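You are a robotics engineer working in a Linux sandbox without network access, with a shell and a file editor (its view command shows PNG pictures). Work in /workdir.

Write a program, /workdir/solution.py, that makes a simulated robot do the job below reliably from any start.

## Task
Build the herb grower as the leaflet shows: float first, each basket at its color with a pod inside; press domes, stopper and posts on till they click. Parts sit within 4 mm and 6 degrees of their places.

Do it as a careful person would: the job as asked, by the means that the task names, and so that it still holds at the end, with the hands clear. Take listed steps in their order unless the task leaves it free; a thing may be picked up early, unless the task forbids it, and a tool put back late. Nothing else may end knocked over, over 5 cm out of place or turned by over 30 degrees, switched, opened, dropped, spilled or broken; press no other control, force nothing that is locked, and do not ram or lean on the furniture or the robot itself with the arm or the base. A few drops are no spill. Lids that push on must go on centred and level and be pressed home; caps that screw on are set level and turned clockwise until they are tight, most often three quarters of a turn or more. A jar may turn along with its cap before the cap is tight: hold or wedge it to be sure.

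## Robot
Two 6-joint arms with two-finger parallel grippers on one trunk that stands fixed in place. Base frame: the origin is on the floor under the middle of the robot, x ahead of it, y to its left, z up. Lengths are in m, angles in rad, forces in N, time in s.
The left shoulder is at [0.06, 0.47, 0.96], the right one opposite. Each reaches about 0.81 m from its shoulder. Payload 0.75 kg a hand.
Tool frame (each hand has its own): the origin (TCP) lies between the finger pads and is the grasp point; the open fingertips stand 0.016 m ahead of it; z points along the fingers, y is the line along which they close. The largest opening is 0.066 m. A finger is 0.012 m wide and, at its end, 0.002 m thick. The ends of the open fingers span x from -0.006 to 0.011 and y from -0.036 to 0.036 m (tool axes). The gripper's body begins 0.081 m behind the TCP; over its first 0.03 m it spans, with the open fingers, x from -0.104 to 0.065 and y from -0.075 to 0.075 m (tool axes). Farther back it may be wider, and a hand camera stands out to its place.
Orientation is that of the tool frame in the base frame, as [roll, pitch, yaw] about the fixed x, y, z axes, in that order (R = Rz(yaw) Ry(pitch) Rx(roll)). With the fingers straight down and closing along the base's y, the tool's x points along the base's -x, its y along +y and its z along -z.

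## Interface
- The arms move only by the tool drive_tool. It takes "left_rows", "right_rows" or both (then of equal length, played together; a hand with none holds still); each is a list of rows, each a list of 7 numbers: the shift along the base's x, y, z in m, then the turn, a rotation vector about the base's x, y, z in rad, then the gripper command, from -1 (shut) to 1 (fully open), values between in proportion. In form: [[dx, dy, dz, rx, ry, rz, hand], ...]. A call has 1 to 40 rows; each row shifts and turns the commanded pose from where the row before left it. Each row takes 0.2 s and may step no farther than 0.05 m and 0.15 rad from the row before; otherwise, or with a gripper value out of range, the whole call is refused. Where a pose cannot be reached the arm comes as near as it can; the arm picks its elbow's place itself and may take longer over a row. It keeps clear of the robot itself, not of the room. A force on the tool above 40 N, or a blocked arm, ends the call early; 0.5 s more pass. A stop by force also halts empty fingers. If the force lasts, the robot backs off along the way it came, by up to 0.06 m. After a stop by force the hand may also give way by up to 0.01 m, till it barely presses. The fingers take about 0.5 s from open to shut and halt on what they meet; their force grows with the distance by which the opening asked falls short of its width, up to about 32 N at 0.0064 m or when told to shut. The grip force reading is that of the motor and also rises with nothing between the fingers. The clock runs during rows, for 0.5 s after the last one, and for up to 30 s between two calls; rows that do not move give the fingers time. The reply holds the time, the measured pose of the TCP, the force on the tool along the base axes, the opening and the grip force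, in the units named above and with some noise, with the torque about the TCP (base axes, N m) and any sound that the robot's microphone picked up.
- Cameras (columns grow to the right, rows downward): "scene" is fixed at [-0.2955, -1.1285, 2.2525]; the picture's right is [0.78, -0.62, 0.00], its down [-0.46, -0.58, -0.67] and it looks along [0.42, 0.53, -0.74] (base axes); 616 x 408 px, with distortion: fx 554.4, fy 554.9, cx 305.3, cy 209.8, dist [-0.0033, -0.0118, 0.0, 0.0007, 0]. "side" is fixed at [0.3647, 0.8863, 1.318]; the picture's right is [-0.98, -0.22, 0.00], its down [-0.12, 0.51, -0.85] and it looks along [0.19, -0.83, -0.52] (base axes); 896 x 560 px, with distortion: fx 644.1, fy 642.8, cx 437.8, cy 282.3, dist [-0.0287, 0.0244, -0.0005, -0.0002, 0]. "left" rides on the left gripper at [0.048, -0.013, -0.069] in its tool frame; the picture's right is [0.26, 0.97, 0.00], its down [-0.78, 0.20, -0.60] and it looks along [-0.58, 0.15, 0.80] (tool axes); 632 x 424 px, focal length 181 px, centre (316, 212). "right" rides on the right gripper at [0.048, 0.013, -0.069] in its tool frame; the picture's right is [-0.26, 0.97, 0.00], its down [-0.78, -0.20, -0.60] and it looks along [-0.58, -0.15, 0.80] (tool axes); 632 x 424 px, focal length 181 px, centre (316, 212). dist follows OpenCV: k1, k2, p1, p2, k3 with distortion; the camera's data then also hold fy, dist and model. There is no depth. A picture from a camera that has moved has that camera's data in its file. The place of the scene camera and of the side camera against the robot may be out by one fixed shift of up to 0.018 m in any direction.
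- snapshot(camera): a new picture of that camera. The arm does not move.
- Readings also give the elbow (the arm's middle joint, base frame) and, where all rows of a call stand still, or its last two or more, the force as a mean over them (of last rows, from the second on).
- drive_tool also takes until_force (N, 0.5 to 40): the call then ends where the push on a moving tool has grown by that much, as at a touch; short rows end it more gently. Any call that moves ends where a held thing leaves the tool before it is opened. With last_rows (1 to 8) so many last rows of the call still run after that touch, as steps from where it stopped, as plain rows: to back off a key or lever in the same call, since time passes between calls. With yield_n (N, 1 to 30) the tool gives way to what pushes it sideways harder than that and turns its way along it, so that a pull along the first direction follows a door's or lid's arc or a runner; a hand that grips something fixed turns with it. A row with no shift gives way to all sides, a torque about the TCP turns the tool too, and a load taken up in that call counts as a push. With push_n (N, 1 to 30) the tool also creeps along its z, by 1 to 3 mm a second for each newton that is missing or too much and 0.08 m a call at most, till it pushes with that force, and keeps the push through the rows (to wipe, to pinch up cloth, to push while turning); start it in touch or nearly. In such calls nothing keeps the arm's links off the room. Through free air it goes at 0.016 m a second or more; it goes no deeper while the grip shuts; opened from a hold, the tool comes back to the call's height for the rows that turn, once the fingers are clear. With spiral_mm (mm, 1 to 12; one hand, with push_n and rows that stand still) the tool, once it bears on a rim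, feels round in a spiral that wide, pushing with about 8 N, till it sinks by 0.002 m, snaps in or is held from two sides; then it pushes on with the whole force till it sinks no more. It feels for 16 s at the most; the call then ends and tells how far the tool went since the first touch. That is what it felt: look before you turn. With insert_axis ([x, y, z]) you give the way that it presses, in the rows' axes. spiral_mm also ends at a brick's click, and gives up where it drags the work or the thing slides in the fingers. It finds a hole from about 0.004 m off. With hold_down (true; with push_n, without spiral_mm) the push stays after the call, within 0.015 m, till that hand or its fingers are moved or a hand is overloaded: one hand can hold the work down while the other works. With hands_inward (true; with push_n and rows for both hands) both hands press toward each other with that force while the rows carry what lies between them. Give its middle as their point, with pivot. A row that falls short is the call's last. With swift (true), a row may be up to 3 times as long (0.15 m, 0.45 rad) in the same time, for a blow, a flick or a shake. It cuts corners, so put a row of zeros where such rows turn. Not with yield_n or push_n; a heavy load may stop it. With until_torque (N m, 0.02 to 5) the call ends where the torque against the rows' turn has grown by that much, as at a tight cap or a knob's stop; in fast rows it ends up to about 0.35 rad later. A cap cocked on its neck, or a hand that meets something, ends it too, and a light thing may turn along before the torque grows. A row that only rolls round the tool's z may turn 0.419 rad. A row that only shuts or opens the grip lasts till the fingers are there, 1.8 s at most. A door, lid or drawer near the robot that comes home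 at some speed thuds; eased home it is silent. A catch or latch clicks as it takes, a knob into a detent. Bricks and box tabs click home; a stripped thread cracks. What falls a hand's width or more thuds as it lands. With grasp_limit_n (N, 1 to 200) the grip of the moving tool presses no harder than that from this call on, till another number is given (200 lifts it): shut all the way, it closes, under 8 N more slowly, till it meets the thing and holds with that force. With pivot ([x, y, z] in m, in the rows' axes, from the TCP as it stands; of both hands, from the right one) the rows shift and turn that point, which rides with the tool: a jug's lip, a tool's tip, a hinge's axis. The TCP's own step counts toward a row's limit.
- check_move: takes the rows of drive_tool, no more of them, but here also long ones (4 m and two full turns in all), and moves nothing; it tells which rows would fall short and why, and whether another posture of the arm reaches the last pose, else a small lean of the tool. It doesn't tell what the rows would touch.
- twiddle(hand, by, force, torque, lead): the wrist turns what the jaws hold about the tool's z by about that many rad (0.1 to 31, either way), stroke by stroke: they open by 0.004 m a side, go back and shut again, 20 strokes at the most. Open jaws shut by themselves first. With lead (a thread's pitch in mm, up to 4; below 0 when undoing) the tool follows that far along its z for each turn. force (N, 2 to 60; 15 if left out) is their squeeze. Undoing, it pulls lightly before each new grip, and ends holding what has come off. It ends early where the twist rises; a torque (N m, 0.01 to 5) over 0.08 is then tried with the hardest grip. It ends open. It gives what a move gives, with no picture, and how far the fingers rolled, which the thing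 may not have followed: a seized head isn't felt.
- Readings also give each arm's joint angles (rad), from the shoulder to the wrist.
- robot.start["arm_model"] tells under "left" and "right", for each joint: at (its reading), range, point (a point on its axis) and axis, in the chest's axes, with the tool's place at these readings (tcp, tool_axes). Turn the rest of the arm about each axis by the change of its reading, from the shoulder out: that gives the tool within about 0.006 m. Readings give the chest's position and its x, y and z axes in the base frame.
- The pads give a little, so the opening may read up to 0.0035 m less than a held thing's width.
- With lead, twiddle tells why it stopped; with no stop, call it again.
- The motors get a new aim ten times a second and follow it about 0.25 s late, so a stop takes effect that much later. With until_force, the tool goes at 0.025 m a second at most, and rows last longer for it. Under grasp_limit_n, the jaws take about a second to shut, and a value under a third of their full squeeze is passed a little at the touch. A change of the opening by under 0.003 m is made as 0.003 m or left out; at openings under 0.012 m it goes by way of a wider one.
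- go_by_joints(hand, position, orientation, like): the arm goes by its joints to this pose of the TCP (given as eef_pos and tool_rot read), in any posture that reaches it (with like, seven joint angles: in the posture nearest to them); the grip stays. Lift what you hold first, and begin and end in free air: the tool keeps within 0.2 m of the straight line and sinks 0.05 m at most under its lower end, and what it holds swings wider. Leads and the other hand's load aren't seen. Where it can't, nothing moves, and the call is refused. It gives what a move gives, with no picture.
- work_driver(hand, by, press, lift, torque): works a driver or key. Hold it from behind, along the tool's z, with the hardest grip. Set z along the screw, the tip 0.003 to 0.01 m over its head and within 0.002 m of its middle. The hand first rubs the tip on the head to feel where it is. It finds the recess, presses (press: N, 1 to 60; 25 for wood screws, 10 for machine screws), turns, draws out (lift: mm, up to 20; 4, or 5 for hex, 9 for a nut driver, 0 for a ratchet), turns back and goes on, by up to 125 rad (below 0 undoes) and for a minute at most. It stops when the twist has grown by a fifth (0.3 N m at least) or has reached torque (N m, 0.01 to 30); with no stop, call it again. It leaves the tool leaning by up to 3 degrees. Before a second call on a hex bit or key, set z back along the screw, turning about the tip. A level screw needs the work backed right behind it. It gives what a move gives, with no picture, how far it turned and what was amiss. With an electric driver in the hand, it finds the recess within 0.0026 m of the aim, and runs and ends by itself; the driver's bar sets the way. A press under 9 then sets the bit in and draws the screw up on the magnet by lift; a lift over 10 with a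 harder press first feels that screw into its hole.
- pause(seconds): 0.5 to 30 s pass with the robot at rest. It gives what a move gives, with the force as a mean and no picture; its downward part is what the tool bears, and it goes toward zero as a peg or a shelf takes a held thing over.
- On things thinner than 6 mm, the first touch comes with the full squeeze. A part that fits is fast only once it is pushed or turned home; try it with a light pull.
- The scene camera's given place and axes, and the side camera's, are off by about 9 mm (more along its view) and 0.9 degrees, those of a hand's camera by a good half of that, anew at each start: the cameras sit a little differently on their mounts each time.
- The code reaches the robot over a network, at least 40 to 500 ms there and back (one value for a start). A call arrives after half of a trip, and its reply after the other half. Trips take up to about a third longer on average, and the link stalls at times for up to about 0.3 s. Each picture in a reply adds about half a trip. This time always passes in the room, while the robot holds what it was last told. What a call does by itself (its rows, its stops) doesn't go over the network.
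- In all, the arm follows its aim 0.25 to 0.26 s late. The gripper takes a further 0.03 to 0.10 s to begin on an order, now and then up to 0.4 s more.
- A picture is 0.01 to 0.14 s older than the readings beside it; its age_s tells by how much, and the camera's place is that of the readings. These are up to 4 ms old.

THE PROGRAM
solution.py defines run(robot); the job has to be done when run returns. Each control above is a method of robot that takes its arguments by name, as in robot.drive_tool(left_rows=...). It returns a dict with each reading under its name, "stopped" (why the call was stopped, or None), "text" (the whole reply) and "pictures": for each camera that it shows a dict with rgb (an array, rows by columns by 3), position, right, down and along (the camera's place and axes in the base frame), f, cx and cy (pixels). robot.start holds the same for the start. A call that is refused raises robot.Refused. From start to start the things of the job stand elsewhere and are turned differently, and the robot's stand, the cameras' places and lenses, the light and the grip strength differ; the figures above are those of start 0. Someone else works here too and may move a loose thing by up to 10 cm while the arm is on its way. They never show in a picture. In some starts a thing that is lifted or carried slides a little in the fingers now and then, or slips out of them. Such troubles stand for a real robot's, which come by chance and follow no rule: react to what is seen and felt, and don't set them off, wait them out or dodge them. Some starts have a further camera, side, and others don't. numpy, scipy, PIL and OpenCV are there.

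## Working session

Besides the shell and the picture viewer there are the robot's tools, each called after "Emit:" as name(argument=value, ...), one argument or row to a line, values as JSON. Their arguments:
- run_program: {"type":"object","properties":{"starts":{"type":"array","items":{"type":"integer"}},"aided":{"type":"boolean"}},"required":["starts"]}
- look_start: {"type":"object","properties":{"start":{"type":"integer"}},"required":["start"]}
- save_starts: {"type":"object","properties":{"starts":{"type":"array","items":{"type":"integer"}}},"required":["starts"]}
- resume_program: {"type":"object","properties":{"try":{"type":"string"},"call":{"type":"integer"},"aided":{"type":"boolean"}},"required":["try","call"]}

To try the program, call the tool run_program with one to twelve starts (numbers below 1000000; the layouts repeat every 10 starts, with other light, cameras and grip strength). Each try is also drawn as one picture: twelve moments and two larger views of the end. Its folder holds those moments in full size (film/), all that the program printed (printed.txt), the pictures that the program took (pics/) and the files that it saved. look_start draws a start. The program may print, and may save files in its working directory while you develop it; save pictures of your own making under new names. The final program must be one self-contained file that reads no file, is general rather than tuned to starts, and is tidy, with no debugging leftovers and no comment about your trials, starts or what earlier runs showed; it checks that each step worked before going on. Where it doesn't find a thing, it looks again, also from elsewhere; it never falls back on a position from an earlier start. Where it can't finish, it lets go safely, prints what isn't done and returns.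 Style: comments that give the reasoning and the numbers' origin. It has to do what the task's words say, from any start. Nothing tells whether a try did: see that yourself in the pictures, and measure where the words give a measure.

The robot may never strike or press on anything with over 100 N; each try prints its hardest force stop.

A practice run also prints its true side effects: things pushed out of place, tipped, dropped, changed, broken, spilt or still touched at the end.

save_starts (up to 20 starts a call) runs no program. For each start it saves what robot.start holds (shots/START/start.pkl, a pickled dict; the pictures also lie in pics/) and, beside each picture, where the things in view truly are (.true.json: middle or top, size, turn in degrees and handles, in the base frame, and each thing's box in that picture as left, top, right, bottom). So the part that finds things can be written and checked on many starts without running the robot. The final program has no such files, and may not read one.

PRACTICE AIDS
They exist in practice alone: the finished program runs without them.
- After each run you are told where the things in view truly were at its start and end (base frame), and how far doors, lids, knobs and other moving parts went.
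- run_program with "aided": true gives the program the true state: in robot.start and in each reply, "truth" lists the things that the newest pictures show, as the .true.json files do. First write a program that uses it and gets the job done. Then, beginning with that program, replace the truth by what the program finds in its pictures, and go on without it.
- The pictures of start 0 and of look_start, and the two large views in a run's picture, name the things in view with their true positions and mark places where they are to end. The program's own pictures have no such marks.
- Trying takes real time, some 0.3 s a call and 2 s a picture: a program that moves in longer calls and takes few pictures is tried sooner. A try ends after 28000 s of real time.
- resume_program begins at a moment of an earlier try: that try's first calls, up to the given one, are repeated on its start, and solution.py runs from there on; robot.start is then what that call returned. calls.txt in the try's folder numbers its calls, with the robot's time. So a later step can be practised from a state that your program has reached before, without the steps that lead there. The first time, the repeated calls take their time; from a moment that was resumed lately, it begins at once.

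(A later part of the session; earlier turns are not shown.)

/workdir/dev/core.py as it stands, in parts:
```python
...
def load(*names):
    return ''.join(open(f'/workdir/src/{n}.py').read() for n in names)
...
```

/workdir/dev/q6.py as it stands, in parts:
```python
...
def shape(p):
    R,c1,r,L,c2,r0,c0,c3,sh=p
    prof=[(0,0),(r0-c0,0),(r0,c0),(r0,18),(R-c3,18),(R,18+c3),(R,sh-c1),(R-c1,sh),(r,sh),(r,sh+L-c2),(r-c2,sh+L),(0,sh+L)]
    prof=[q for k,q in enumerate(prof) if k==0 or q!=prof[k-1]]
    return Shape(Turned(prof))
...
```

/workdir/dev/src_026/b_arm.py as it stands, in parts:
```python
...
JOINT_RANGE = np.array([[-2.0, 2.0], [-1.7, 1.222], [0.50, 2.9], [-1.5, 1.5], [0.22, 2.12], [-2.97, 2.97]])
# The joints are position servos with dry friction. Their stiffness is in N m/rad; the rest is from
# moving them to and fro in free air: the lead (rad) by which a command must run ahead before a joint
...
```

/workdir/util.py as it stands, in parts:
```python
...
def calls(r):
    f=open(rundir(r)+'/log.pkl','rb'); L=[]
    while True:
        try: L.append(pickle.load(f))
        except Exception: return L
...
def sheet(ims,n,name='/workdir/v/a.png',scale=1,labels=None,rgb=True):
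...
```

View /workdir/runs/026_start471/film.png

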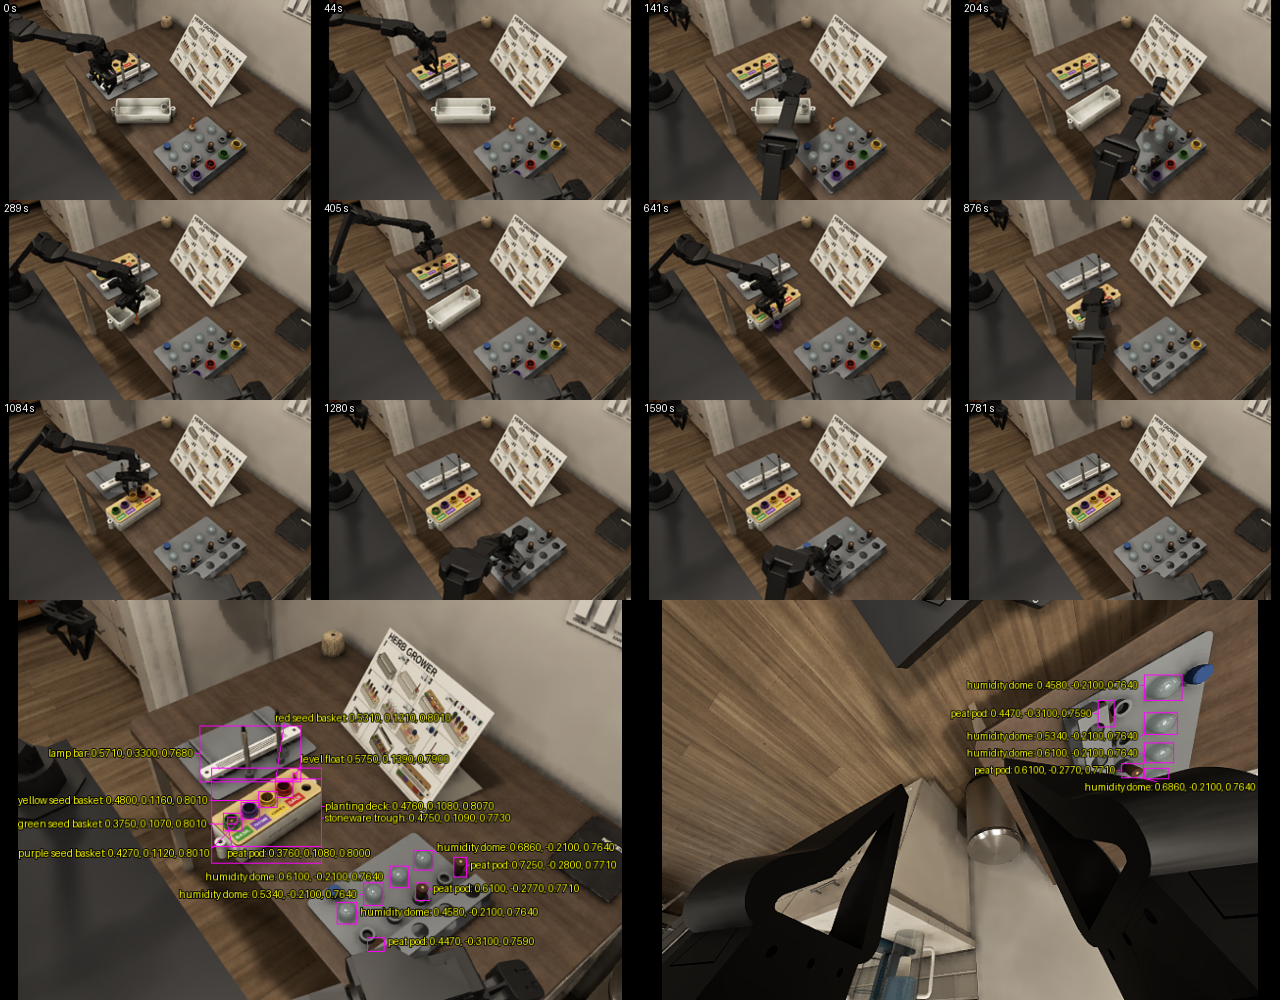

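```bash
cd /workdir && python - <<'E'
import cv2,glob,numpy as np,json
ends={470:(.496,.133),472:(.476,.028),473:(.489,.17),474:(.537,.17),475:(.521,.225),476:(.55,.209),477:(.502,.202),478:(.549,.199),479:(.479,.107)}
tiles=[]
for s,(x,y) in ends.items():
    f=sorted(glob.glob(f'runs/026_start{s}/film/*.png'))[-1]; im=cv2.imread(f)
    j=json.load(open(f'runs/026_start{s}/pics/000_scene.json'))
    d=np.array([x,y,.84])-j['position']; z=d@j['along']; f_=j.get('f',j.get('fx'))
    k=im.shape[1]/616
    u=(j['cx']+f_*(d@j['right'])/z)*k; v=(j['cy']+f_*(d@j['down'])/z)*k
    r=int(72*k); c=cv2.getRectSubPix(im,(2*r,2*r),(u,v)); c=cv2.resize(c,(480,480),interpolation=cv2.INTER_CUBIC)
    cv2.putText(c,str(s),(5,25),0,.9,(0,255,255),2); tiles.append(c)
print(im.shape)
cv2.imwrite('v/a.png',np.vstack([np.hstack(tiles[i:i+3]) for i in (0,3,6)]))
E
ls runs/026_start471/pics | wc -l; ls runs/026_start471/pics | tail -5; sed -n 1,60p util.py
```

```text
(400, 640, 3)
344
770_right.png
772_right.json
772_right.png
774_right.json
774_right.png
import pickle,glob,cv2,numpy as np,re,os
from scipy.spatial.transform import Rotation as Rot
np.set_printoptions(precision=4,suppress=True,linewidth=200)
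def rundir(r):
    return r if '/' in str(r) else glob.glob(f'/workdir/runs/{int(r):03d}_*')[0]
def calls(r):
    f=open(rundir(r)+'/log.pkl','rb'); L=[]
    while True:
        try: L.append(pickle.load(f))
        except Exception: return L
def pics(r,load=True,upto=10**9):
    """every picture after the start, with the readings before it"""
    d=rundir(r); files=sorted([f for f in glob.glob(d+'/pics/*.png') if not os.path.basename(f).startswith('000_')],key=lambda f:int(os.path.basename(f).split('_')[0]))
    out=[];last=None;k=0
    for i,(name,kw,rep) in enumerate(calls(r)):
        if 'left_eef_pos' in rep: last=rep
        if name=='snapshot':
            if k>=upto: break
            c=kw['camera']; p=dict(rep['pictures'][c]); p['cam']=c; p['file']=files[k]; k+=1; p['call']=i
            assert p['file'].endswith(c+'.png')
            if load: p['rgb']=cv2.imread(p['file'])[...,::-1].copy()
            p['read']=last; p['truth']=rep.get('truth'); out.append(p)
    return out
def sheet(ims,n,name='/workdir/v/a.png',scale=1,labels=None,rgb=True):
    ims=[cv2.resize(np.ascontiguousarray(i[...,::-1] if rgb else i),None,fx=scale,fy=scale,interpolation=cv2.INTER_CUBIC if scale>1 else cv2.INTER_AREA) for i in ims]
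    h=max(i.shape[0] for i in ims);w=max(i.shape[1] for i in ims)
    S=np.zeros((h*((len(ims)+n-1)//n),w*n,3),np.uint8)
    for k,i in enumerate(ims):
        if labels is not None: cv2.putText(i,str(labels[k]),(3,16),0,0.55,(0,255,255),2)
        S[k//n*h:k//n*h+i.shape[0],k%n*w:k%n*w+i.shape[1]]=i
    cv2.imwrite(name,S)
```

View /workdir/v/a.png

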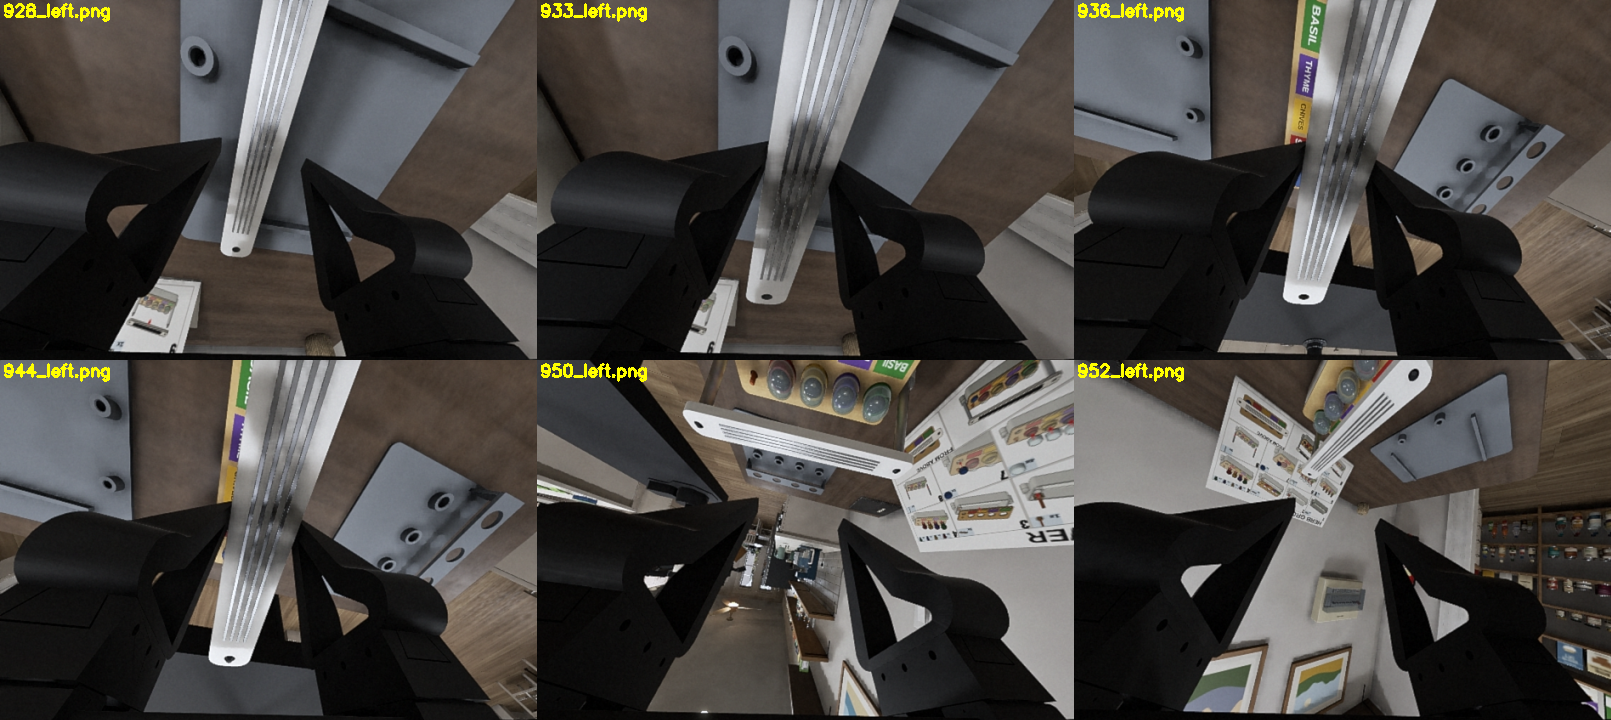

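```bash
cd /workdir && cmp solution.py dev/final_026.py && python - <<'E'
import cv2,glob,os,numpy as np,util
def fs(s): return sorted([f for f in glob.glob(f'runs/026_start{s}/pics/*.png') if not os.path.basename(f).startswith('000_')],key=lambda f:int(os.path.basename(f).split('_')[0]))
F=fs(478)[-6:]
util.sheet([cv2.imread(f) for f in F],3,'v/a.png',0.85,[os.path.basename(f) for f in F],rgb=False)
T={int(l.split()[0]):float(l.split()[1]) for l in open('runs/026_start471/calls.txt')}
print([(os.path.basename(f)[:-4]) for f in fs(471)[-60:]])
print([(k,T[k]) for k,l in zip(T,open('runs/026_start471/calls.txt')) if 'snapshot' in l and T[k]>1130])
E
```

```text
['473_left', '480_left', '482_left', '499_left', '501_left', '504_right', '506_right', '508_right', '514_right', '518_right', '527_right', '530_left', '532_left', '534_left', '542_left', '546_left', '557_left', '559_left', '562_right', '564_right', '566_right', '568_right', '570_right', '573_right', '581_right', '583_right', '585_right', '601_right', '604_right', '606_right', '617_right', '619_right', '621_right', '633_right', '636_right', '638_right', '647_right', '649_right', '651_right', '662_right', '664_right', '667_right', '678_right', '680_right', '682_right', '693_right', '695_right', '697_right', '709_right', '711_right', '713_right', '724_right', '726_right', '728_right', '753_right', '755_right', '757_right', '770_right', '772_right', '774_right']
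[(464, 1135.2), (467, 1149.7), (476, 1164.2), (479, 1175.3), (481, 1180.0), (483, 1185.9), (491, 1199.7), (494, 1214.6), (505, 1233.5), (507, 1237.8), (510, 1247.7), (512, 1254.8), (514, 1259.3), (516, 1262.7), (518, 1270.6), (520, 1280.6), (528, 1298.2), (530, 1302.5), (532, 1314.2), (548, 1347.2), (550, 1351.5), (552, 1362.9), (563, 1383.3), (565, 1387.6), (567, 1399.0), (579, 1420.7), (581, 1425.1), (583, 1437.3), (592, 1454.3), (594, 1458.7), (596, 1471.5), (607, 1491.8), (609, 1496.2), (611, 1508.6), (622, 1529.0), (624, 1533.4), (626, 1546.4), (637, 1567.4), (639, 1571.8), (641, 1585.0), (652, 1605.6), (654, 1609.9), (656, 1623.0), (667, 1643.6), (669, 1648.0), (671, 1661.2), (695, 1702.0), (697, 1706.3), (699, 1719.1), (712, 1743.5), (714, 1747.9), (716, 1761.1)]
```

View /workdir/v/a.png

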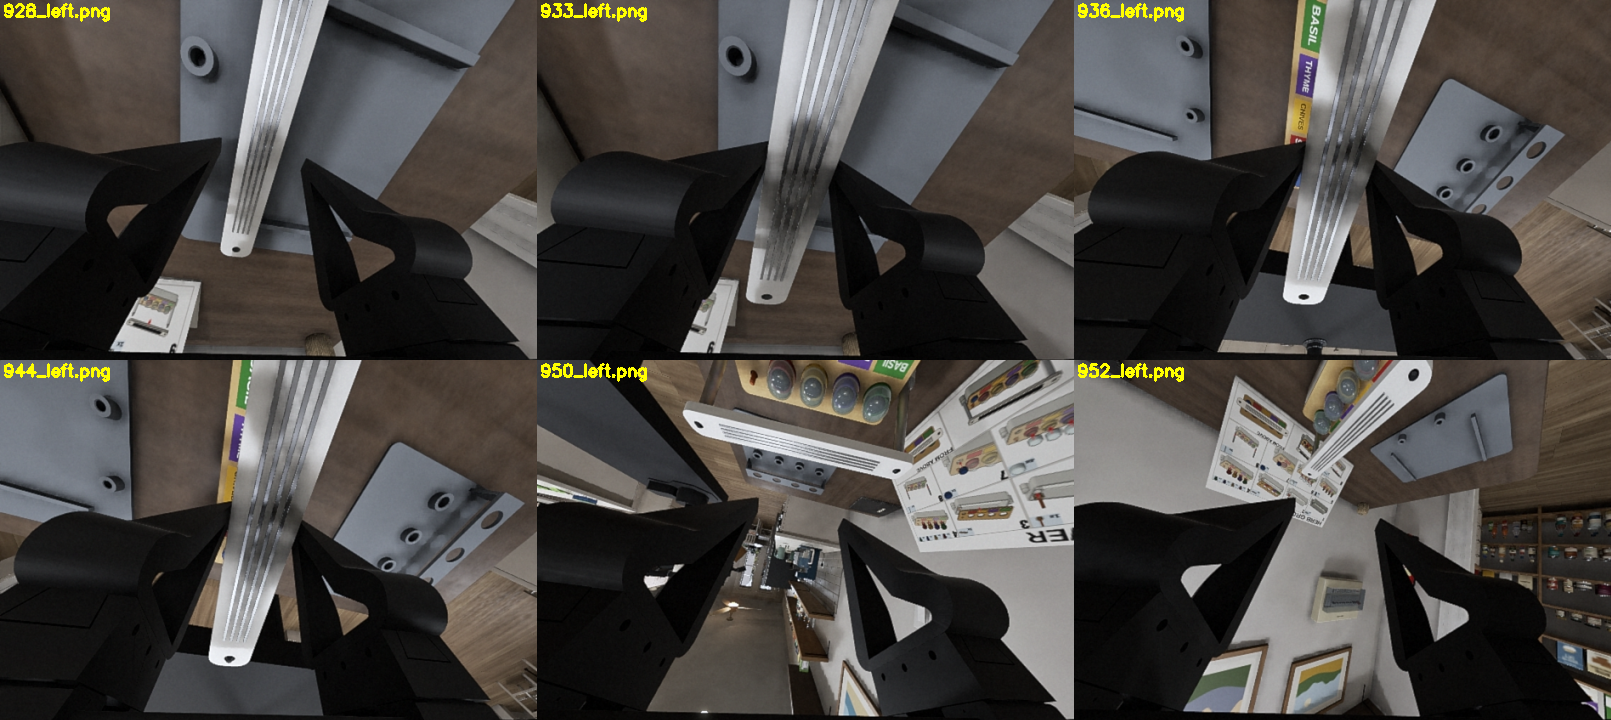

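```bash
cd /workdir && python - <<'E'
import cv2,glob,os,numpy as np,util
def fs(s): return sorted([f for f in glob.glob(f'runs/026_start{s}/pics/*.png') if not os.path.basename(f).startswith('000_')],key=lambda f:int(os.path.basename(f).split('_')[0]))
F=fs(478)[-22:-7][::3]+[sorted(glob.glob('runs/026_start478/film/*.png'))[-2]]
util.sheet([cv2.imread(f) for f in F],3,'v/b.png',0.8,[os.path.basename(f) for f in F],rgb=False)
F=[f'runs/026_start471/pics/{n}_right.png' for n in (504,506,514,562,564,566,568,570,573,581,583,585)]
util.sheet([cv2.imread(f) for f in F],3,'v/a.png',0.9,[os.path.basename(f) for f in F],rgb=False)
E
```

```text
(no output)
```

View /workdir/v/b.png

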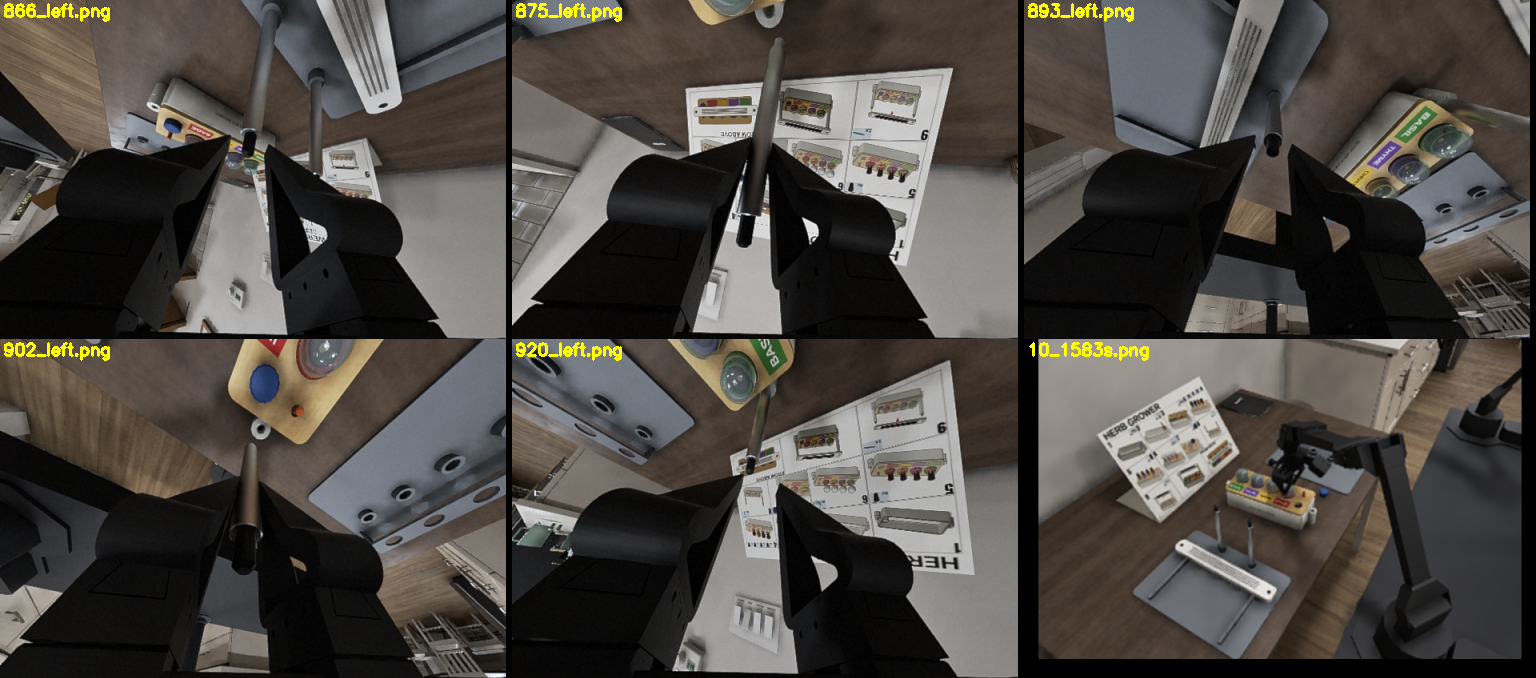

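View /workdir/v/a.png

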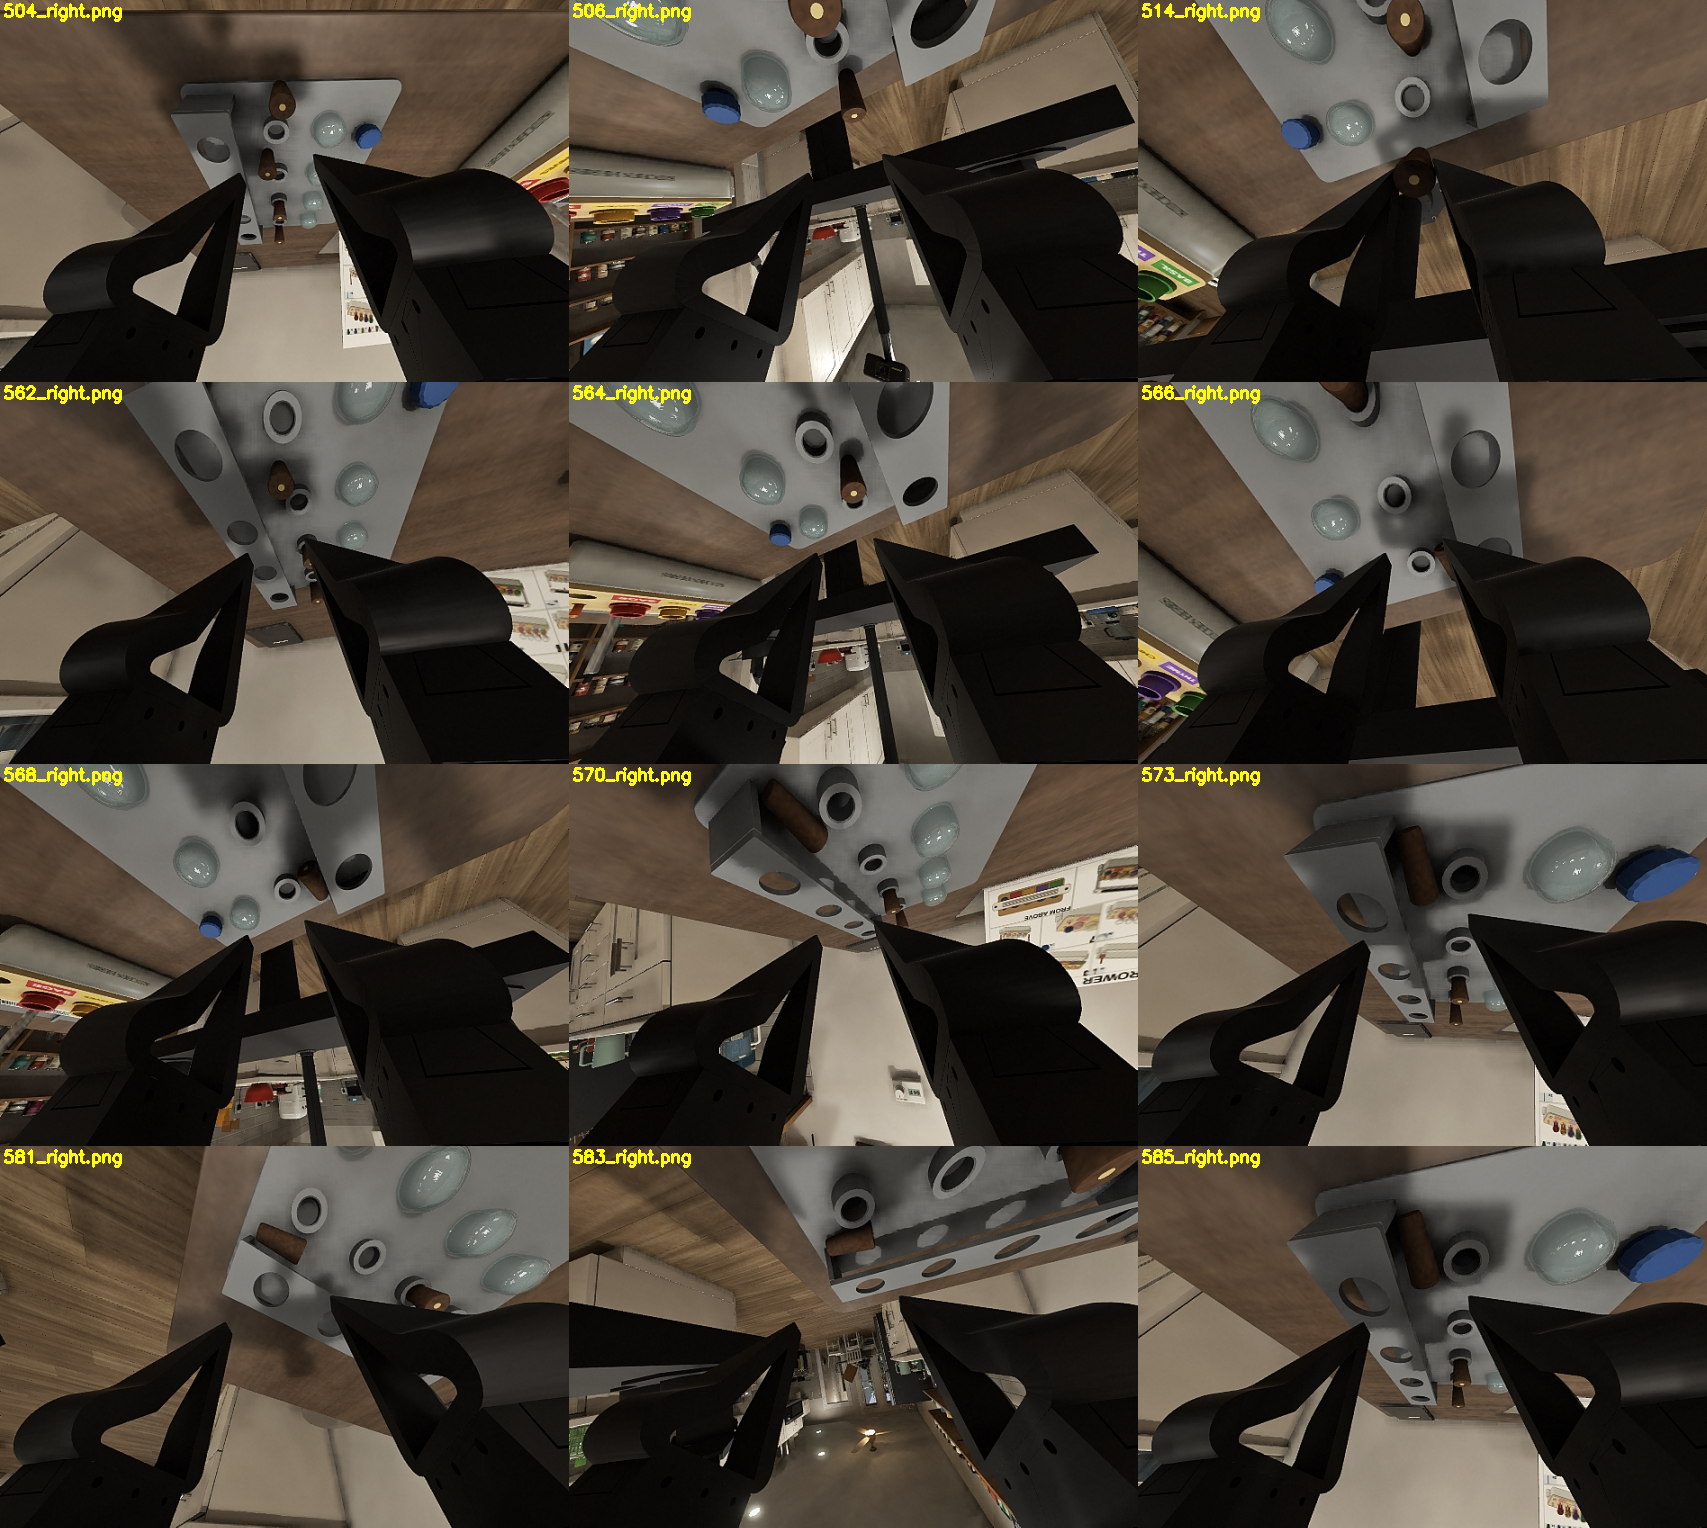

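```bash
cd /workdir && python - <<'E'
import json,numpy as np,glob,os
from scipy.spatial.transform import Rotation as Ro
np.set_printoptions(precision=3,suppress=True)
M=np.eye(4); s=-1
M[:3,3]=[0.04775,-0.01266*s,-0.06938]; M[:3,:3]=np.transpose([[0.2561*s,0.9666,0],[-0.7761,0.2056*s,-0.5962],[-0.5763,0.1528*s,0.8028]])
for n in (504,506,508,514,562,564,566,568,570,573,581,583,585,601,604,606,617,619,621,638,651,667,682,697,713,728,757,774):
    j=json.load(open(f'runs/026_start471/pics/{n}_right.json')); C=np.eye(4); C[:3,3]=j['position']; C[:3,:3]=np.transpose([j['right'],j['down'],j['along']])
    T=C@np.linalg.inv(M); print(n,T[:3,3],'z',T[:3,2],'y',T[:3,1])
E
sed -n 508,550p runs/026_start471/calls.txt | tr '\n' ';'; wc -l src/*.py
```

```text
504 [ 0.415 -0.281  0.889] z [ 0.236  0.064 -0.97 ] y [-0.221  0.975  0.011]
506 [ 0.472 -0.278  0.878] z [-0.692  0.19  -0.696] y [-0.28  -0.96   0.017]
508 [ 0.406 -0.273  0.853] z [ 0.154 -0.02  -0.988] y [-0.126 -0.992  0.001]
514 [ 0.407 -0.271  0.854] z [ 0.154 -0.017 -0.988] y [-0.126 -0.992 -0.003]
562 [ 0.497 -0.301  0.891] z [ 0.247  0.003 -0.969] y [0.035 0.999 0.012]
564 [ 0.527 -0.29   0.889] z [-0.494  0.136 -0.859] y [-0.284 -0.959  0.012]
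566 [ 0.489 -0.292  0.854] z [ 0.158 -0.016 -0.987] y [-0.116 -0.993 -0.003]
568 [ 0.496 -0.282  0.893] z [-0.261  0.073 -0.962] y [-0.289 -0.957  0.006]
570 [ 0.438 -0.289  0.875] z [ 0.675 -0.196 -0.712] y [0.295 0.955 0.016]
573 [ 0.461 -0.31   0.825] z [ 0.27  -0.118 -0.956] y [-0.073  0.987 -0.143]
581 [ 0.462 -0.34   0.873] z [-0.009  0.004 -1.   ] y [ 0.732  0.682 -0.004]
583 [ 0.438 -0.254  0.864] z [-0.015 -0.708 -0.706] y [ 0.999 -0.032  0.011]
585 [ 0.46  -0.311  0.825] z [ 0.268 -0.119 -0.956] y [-0.059  0.988 -0.139]
601 [ 0.463 -0.34   0.873] z [-0.007  0.001 -1.   ] y [ 0.731  0.682 -0.004]
604 [ 0.438 -0.254  0.864] z [-0.015 -0.709 -0.705] y [ 1.    -0.03   0.009]
606 [ 0.46  -0.309  0.825] z [ 0.267 -0.119 -0.956] y [-0.05   0.989 -0.138]
617 [ 0.464 -0.34   0.874] z [-0.008  0.004 -1.   ] y [ 0.73   0.683 -0.003]
619 [ 0.438 -0.254  0.864] z [-0.014 -0.707 -0.707] y [ 0.999 -0.032  0.012]
621 [ 0.459 -0.311  0.825] z [ 0.26  -0.117 -0.959] y [-0.057  0.989 -0.136]
638 [ 0.459 -0.31   0.825] z [ 0.172 -0.078 -0.982] y [-0.039  0.996 -0.086]
651 [ 0.459 -0.31   0.824] z [ 0.208 -0.093 -0.974] y [-0.058  0.993 -0.107]
667 [ 0.46  -0.31   0.825] z [ 0.268 -0.121 -0.956] y [-0.051  0.989 -0.14 ]
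682 [ 0.457 -0.311  0.825] z [ 0.107 -0.046 -0.993] y [-0.066  0.996 -0.054]
697 [ 0.46  -0.309  0.824] z [ 0.272 -0.121 -0.955] y [-0.075  0.986 -0.146]
713 [ 0.46  -0.31   0.825] z [ 0.246 -0.11  -0.963] y [-0.045  0.991 -0.125]
728 [ 0.46  -0.31   0.825] z [ 0.263 -0.115 -0.958] y [-0.058  0.989 -0.135]
757 [ 0.457 -0.308  0.824] z [ 0.126 -0.054 -0.991] y [-0.037  0.998 -0.059]
774 [ 0.457 -0.309  0.824] z [ 0.041 -0.022 -0.999] y [-0.034  0.999 -0.024]
508 1243.4 s drive_tool;509 1247.4 s drive_tool;510 1247.7 s snapshot;511 1254.5 s drive_tool;512 1254.8 s snapshot;513 1259.0 s drive_tool;514 1259.3 s snapshot;515 1262.3 s drive_tool;516 1262.7 s snapshot;517 1270.2 s drive_tool;518 1270.6 s snapshot;519 1280.3 s drive_tool;520 1280.6 s snapshot;521 1283.2 s drive_tool;522 1285.2 s drive_tool;523 1286.9 s drive_tool;524 1290.0 s drive_tool;525 1291.8 s drive_tool;526 1294.3 s drive_tool;527 1297.8 s drive_tool;528 1298.2 s snapshot;529 1302.1 s drive_tool;530 1302.5 s snapshot;531 1313.8 s drive_tool;532 1314.2 s snapshot;533 1316.5 s drive_tool;534 1318.6 s drive_tool;535 1320.3 s drive_tool;536 1321.7 s drive_tool;537 1323.4 s drive_tool;538 1324.7 s drive_tool;539 1326.3 s drive_tool;540 1327.6 s drive_tool;541 1329.2 s drive_tool;542 1330.5 s drive_tool;543 1332.2 s drive_tool;544 1338.7 s drive_tool;545 1340.8 s drive_tool;546 1343.2 s drive_tool;547 1346.8 s drive_tool;548 1347.2 s snapshot;549 1351.1 s drive_tool;550 1351.5 s snapshot;   119 src/a_head.py
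   253 src/b_arm.py
    52 src/c_parts.py
   229 src/c_shape.py
   136 src/c_view.py
   160 src/d_calib.py
    25 src/dev_log.py
   267 src/e_find.py
    53 src/e_fit.py
   131 src/f_room.py
   254 src/g_plan.py
   303 src/h_eyes.py
   432 src/i_hands.py
   293 src/j_job.py
  2707 total
```

```bash
cd /workdir && grep -v '#dev$' src/g_plan.py
```

```text
# ---------------------------------------------------------------- planning

LIFT = 0.055                # a straight lift that frees any part from its rack, cup or socket
CARRY = 0.8                 # the cost of one more pick and place; a tilt of 40 degrees costs 1
SEAT_COUNTS = 2.5           # a tilt weighs more at the seat, where a millimetre matters


def strain(arm, T, lift=LIFT):
    """How awkward tool poses are for the arm, the lift from them included; infinite out of reach.
    With the elbow bent by less than 1 rad, the hand's height begins to scatter from call to call."""
    near = norm(T[..., :3, 3] - HAND * T[..., :3, 2] - arm.shoulder) < norm(UPPER_ARM) + FOREARM
    slack, elbow, q = np.zeros(near.shape), np.zeros(near.shape), arm.ik(T[near])
    slack[near], elbow[near] = np.minimum(arm.slack(q), arm.slack(arm.ik(shifted(T[near], lift * UP)))), q[:, 2]
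    tilt = np.arccos(np.clip(-T[..., 2, 2], -1, 1))
    cost = (tilt / (40 * DEG)) ** 2 + 4 * np.maximum(0.15 - slack, 0) + 0.7 * np.maximum(1 - elbow, 0)
    return np.where(slack > 0, cost, np.inf)


def tool_poses(shape, poses, grasps):
    """The tool's pose for each pose of a thing, each grasp, and each turn that leaves the thing the same."""
    turns = pose(R=turn(2, HEADINGS if shape.round else [0.0]))
    return np.asarray(poses)[:, None, None] @ (turns @ np.array([grasp.pose for grasp in grasps])[:, None])


class Move:
    """A pick or a placing: the arm, its grasp, the tool's pose, and the cost of the whole route."""

    def __init__(self, arm, grasp, tool, cost, last):
        self.arm, self.grasp, self.tool, self.cost, self.last = arm, grasp, tool, cost, last


class Planner:
    """Neither arm reaches everything, and a grasp that suits a lying part does not suit its seat. So a
    part may be set down on the way and taken anew, also by the other arm."""

    def __init__(self, room, arms):
        self.room, self.arms, self.chance = room, arms, np.random.default_rng(0)

    @property
    def trays(self):
        return [thing for thing in self.room.things if thing.shape in (SMALL_TRAY, LARGE_TRAY)]

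    def on_table(self, points, margin):
        """The table is sure to be under the trays and between them; its edge is some 5 cm beyond."""
        sides = ConvexHull(np.vstack([carry(tray.pose, tray.shape.skin)[:, :2] for tray in self.trays])).equations
        return (points[..., :2] @ sides[:, :2].T + sides[:, 2]).max(-1) < -margin

    def rests(self, thing):
        """Free, level places for a thing, standing and, unless it stands already, lying."""
        shape, room = thing.shape, self.room
        spots = grid((0.25, -0.6), (0.75, 0.6), room.table, 0.016).reshape(-1, 3)
        spots = spots[self.on_table(spots, -0.015 if shape is DOME else 0.005)]         # a dome cannot topple
        ways = [] if shape is POST else [(0, 0, 1)]             # a post would topple off its pin
        if lean_of(thing.pose) > 30 * DEG or shape is POST:
            ways += [(lean, yaw, 9) for lean, _ in shape.rests[1:2] if lean < 2 for yaw in HEADINGS[::3]]
        if not shape.round:
            ways = [(0, yaw, 9) for yaw in HEADINGS[::2]]
        poses = []
        for lean, yaw, every in ways:
            skin = carry(shape.resting(0 * UP, lean, yaw), shape.skin[::len(shape.skin) // 40 + 1])
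            foot = spots[::every, None] + (skin + 8 * MM * unit(skin * [1, 1, 0])) * [1, 1, 0]
            on_tray = np.any([tray.distance(foot + 4 * MM * UP) < 0 for tray in self.trays], axis=0)
            level = spots[::every] + 8 * MM * UP * on_tray[:, :1]
            raised = level[:, None] + np.maximum(skin, [-1, -1, 12 * MM])
            free = (on_tray.all(1) | ~on_tray.any(1)) & (room.distance(raised, [thing]).min(1) > 10 * MM)
            poses += [shape.resting(spot, lean, yaw) for spot in level[free]]
        return poses

    def crowding(self, arm, T, opening, thing):
        """How near the open hand comes to other things at tool poses and on its way down to them.
        The fingertips are meant to end close above the support, so they need room only higher up."""
        heights, wanted = np.array([2, 6, 20, LIFT / MM]) * MM, np.array([1, 8, 12, 12]) * MM
        clearance = self.room.clearance(arm, arm.ik(shifted(T[:, None], heights[:, None] * UP)), opening, [thing])
        return np.where(clearance.min(1) > -2.5 * MM, 1.5 * np.maximum(1 - clearance / wanted, 0).max(1), np.inf)

    def threat(self, arm, T, opening, thing):
        """How near the hand comes to the work at tool poses. The deck and the baskets lie loose, so a
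        knock would undo them; and near the end of its reach the hand dips by 5 mm."""
        others = [other for other in self.room.things if other is thing or other not in self.room.work]
        clearance = self.room.clearance(arm, arm.ik(shifted(T, -5 * MM * UP)), opening, others, table=False)
        return 2 * np.maximum(1 - clearance / (8 * MM), 0)

    def next_move(self, thing, goal):
        """The first move of the cheapest route to the goal: the pick, or if the thing is in a hand, the placing."""
        holder = next((arm for arm in self.arms if arm.held is thing), None)
        grasps = thing.shape.grasps + ([Grasp(inverse(holder.hold), 0, holder.took.grasp.opening)] if holder else [])
        poses = np.array([thing.pose, goal] + self.rests(thing))

        def tools(n):
            return tool_poses(thing.shape, [poses[n]], grasps)[0]

        # Costs by place, arm, grasp and turn; twenty places at a time, as all at once would fill the memory.
        batches = (tool_poses(thing.shape, poses[n:n + 20], grasps) for n in range(0, len(poses), 20))
        costs = np.concatenate([np.stack([strain(arm, batch) for arm in self.arms], 1) for batch in batches])
        costs += [[grasp.cost] for grasp in grasps]
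        costs[1] *= SEAT_COUNTS
        costs[2:][~self.on_table(poses[2:, :3, 3], 0)] += 0.4           # near the edge only for want of room
        costs[0] += 0.4 * np.array([not thing.seen_by(arm) for arm in self.arms])[:, None, None]
        if thing.home is not None:              # a hand that takes it again should be able to put it back
            at_home = tool_poses(thing.shape, [thing.home], grasps)[0]
            costs[0] += 2 * np.isinf([strain(arm, at_home) for arm in self.arms])
        for R in thing.tried:                   # what has just failed may fail for the same reason again
            costs[0] += 0.3 * ((tools(0)[..., :3, :3] * R).sum((-1, -2)) > 1 + 2 * np.cos(8 * DEG))
        costs[np.isnan(costs)] = np.inf
        checked = np.zeros(costs.shape[:3], bool)
        if holder:
            own = self.arms.index(holder), -1
            placing = costs[(slice(None), *own)].copy()
            if np.isinf(placing[1]).all():      # it has shifted in the fingers, and half the lift will have to do
                placing[1] = SEAT_COUNTS * strain(holder, tools(1)[-1], LIFT / 2)
            costs[0], costs[:, :, -1], checked[0] = np.inf, np.inf, True
            costs[(slice(None), *own)], costs[(0, *own)] = placing, 0
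            costs[(1, *own)] += np.inf if thing.askew else 0
        # Telling what the hand would touch is slow, so it is done only along the best route so far.
        while True:
            route, total = cheapest(costs.min(-1) + 0.15 * ~checked)
            if not route:
                raise Trouble(f"no arm can take the {thing.name} to its place")
            todo = [step for step in route if not checked[step]]
            if not todo:
                n, a, k = step = route[1 if holder else 0]
                return Move(self.arms[a], grasps[k], tools(n)[k, costs[step].argmin()], total, route[1][0] == 1)
            for n, a, k in todo:
                some = np.isfinite(costs[n, a, k])
                hand = self.arms[a], tools(n)[k, some], grasps[k].opening, thing
                costs[n, a, k, some] += self.crowding(*hand) + (self.threat(*hand) if n != 1 else 0)
                checked[n, a, k] = True

    def improvise(self, thing, arm):
        """A pick for a round thing that no usual grasp gets at, by a random search that narrows down on
        the best. The fingers may stand askew to its axis, since they square it as they close."""
        outward = np.arctan2(*(thing.middle - arm.shoulder)[1::-1]) / DEG
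        # A height on the axis, where that lies in the tool frame, heading, tilt, roll, and the opening.
        # The axis stays midway between the fingers, or the first to touch would roll the thing out of reach.
        low = np.array([5, -1, -1.5, 9, outward - 45, 0, -100, 20])
        high = np.array([thing.shape.height / MM - 4, 6, 1.5, 16, outward + 45, 65, 100, 66])
        x = self.chance.uniform(low, high, (20000, 8))
        for narrowing in 0.08 * 0.85 ** np.arange(14):
            x[:, 7] = np.round(x[:, 7] / 3) * 3
            R = tool_axes(x[:, 4] * DEG, x[:, 5] * DEG) @ turn(2, x[:, 6] * DEG)
            T = pose(carry(thing.pose, x[:, :1] * MM * UP) - (R @ x[:, 1:4, None])[..., 0] * MM, R)
            skew, awkward = np.abs(R[:, :, 1] @ thing.pose[:3, 2]), strain(arm, T)
            room = np.full(len(x), -np.inf)
            for opening in np.unique(x[:, 7]):
                some = np.isfinite(awkward) & (skew < 0.45) & (x[:, 7] == opening)
                if some.any():
                    room[some] = np.min([self.room.clearance(arm, arm.ik(shifted(T[some], height * UP)), opening * MM)
                                         for height in (0.5 * MM, 20 * MM)], axis=0) / MM
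            best = np.argsort(awkward + 3 * skew + 0.5 * x[:, 3] - np.minimum(room, 3.5))[:60]
            T, room, opening = T[best[0]], room[best[0]], x[best[0], 7] * MM
            scatter = self.chance.normal(size=(1500, 8)) * (high - low) * narrowing
            x = np.clip(np.vstack([x[best], np.repeat(x[best], 25, 0) + scatter]), low, high)
        return Move(arm, Grasp(inverse(thing.pose) @ T, None, opening), T, 10, False) if room > -2 else None

    def pick(self, thing, goal):
        try:
            return self.next_move(thing, goal)
        except Trouble:
            if not thing.shape.round:
                raise
        for arm in sorted(self.arms, key=lambda arm: norm(arm.shoulder - thing.middle)):
            move = self.improvise(thing, arm)
            if move:
                return move
        raise Trouble(f"no hand can get at the {thing.name}")

    def rolling(self, basket, arm):
        """A lying basket's pose once it has rolled 60 degrees round its cone's tip toward an arm, and the
        poses of the float that pushes it near its foot: 5 mm above the table, and at first 8 mm away."""
        tip, along = place(basket.pose, CONE_TIP * MM * UP), unit(basket.pose[:3, 2] * [1, 1, 0])
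        side = np.sign(np.cross(along, arm.shoulder - tip)[2])
        turns = pose(tip, turn(2, side * np.linspace(0, 68, 18) * DEG)) @ pose(-tip)
        beside = place(basket.pose, 15 * MM * UP) - side * 34 * MM * np.cross(UP, along)
        return turns[-3] @ basket.pose, pose(place(turns, [*beside[:2], self.room.table + 5 * MM]))

    def pushing(self, thing):
        """The handiest way to press on a thing."""
        pushes = thing.shape.pushes
        tools = tool_poses(thing.shape, [thing.pose], pushes)[0]
        costs = np.array([strain(arm, tools) + 1.5 * norm(arm.tcp - thing.middle) for arm in self.arms])
        for arm, own in zip(self.arms, costs):
            some = np.isfinite(own)
            if some.any():
                own[some] += (self.crowding(arm, tools[some], pushes[0].opening, thing)
                              + 0.03 * np.abs(arm.ik(tools[some]) - arm.q).max(-1))
        a, k, n = np.unravel_index(costs.argmin(), costs.shape)
        if np.isinf(costs[a, k, n]):
            raise Trouble(f"no hand can press on the {thing.name}")
        return Move(self.arms[a], pushes[k], tools[k, n], costs[a, k, n], True)

    def better_place(self, trough, loads):
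        """Where to drag the trough so that the long parts, which stay in one hand, reach it with little
        tilt (the small ones lie between these). Loads are such parts, each with its seat's pose in the
        trough's frame. None if the trough stands well."""
        steps = np.array([(x, y, 0, 0, 0, yaw) for yaw in np.arange(-60, 61, 15) * DEG
                          for x, y, _ in grid((-0.16, -0.16), (0.161, 0.161), 0, 0.02).reshape(-1, 3)])
        effort = 15 * norm(steps[:, :3]) + 1.5 * np.abs(steps[:, 5])
        steps, effort = steps[np.argsort(effort)], np.sort(effort)
        # It needs room all along its way; overhanging the trays' line by 5 cm it still stands safely.
        foot = trough.shape.skin[trough.shape.skin[:, 2] < 5 * MM][::2]
        keep = self.on_table(carry(nudged(trough.pose, steps), foot[::4]), -0.05).all(1)
        for share in (1, 0.75, 0.5, 0.25):
            way = carry(nudged(trough.pose, share * steps[keep]), foot)
            keep[keep] = self.room.distance(way, self.room.work, table=False).min(1) > 0.012 * share
        keep[0] = True
        places, worst = nudged(trough.pose, steps[keep]), 0
        for thing, seat in loads:
            grasps = [grasp for grasp in thing.shape.grasps if grasp.pose[2, 2] < -0.45]
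            tools = tool_poses(thing.shape, [thing.pose, *places @ seat], grasps)
            costs = [strain(arm, tools).min(-1) + [grasp.cost for grasp in grasps] for arm in self.arms]
            worst = np.maximum(worst, np.min([(cost[0] + SEAT_COUNTS * cost[1:]).min(-1) for cost in costs], axis=0))
        best = np.argmin(worst + effort[keep])
        return places[best] if worst[0] > 3 and best > 0 else None

    def wall_pinch(self, trough, goal):
        """Where to take the trough to drag it to a goal. Pulled at r and moving by v it turns by
        (r x v) / k^2, where k is about 85 mm, the mean reach of its foot; that should be the turn wanted."""
        tools = tool_poses(TROUGH, [trough.pose, goal], TROUGH.grasps)[:, :, 0]
        step, k = gap(trough.pose, goal), 0.085
        astray = np.cross(tools[0, :, :3, 3] - trough.middle, step[:3])[:, 2] - k ** 2 * step[5]
        way = np.hypot(norm(step[:3]), k * step[5])
        costs = np.array([strain(arm, tools).sum(0) for arm in self.arms]) + 30 * np.abs(astray) / way
        for arm, own in zip(self.arms, costs):
            own[np.abs(np.diff(arm.ik(tools), axis=0)).max((0, 2)) > 2] = np.inf        # the wrist would have to unwind
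            some = np.isfinite(own)
            if some.any():
                own[some] += self.crowding(arm, tools[0, some], TROUGH.grasps[0].opening, trough)
        a, g = np.unravel_index(costs.argmin(), costs.shape)
        if np.isinf(costs[a, g]):
            raise Trouble("no hand reaches the trough")
        return Move(self.arms[a], TROUGH.grasps[g], tools[0, g], costs[a, g], False)


def cheapest(costs):
    """The cheapest route from place 0 to place 1 with up to five picks, as the
    (place, arm, grasp) of each pick and placing, and its cost."""
    flat = costs.reshape(len(costs), -1)
    left = np.where(np.arange(len(flat)) == 1, 0, np.inf)
    for _ in range(5):
        left[0] = np.inf
        after = flat + left[:, None]
        before = flat + after.min(0) + CARRY
        left = np.minimum(left, before.min(1))
    route, n = [], 0
    while np.isfinite(left[0]) and left[n] > 0:
        hold = before[n].argmin()
        route += [(m, *np.unravel_index(hold, costs.shape[1:])) for m in (n, after[:, hold].argmin())]
        n = route[-1][0]
    return route, left[0]
```

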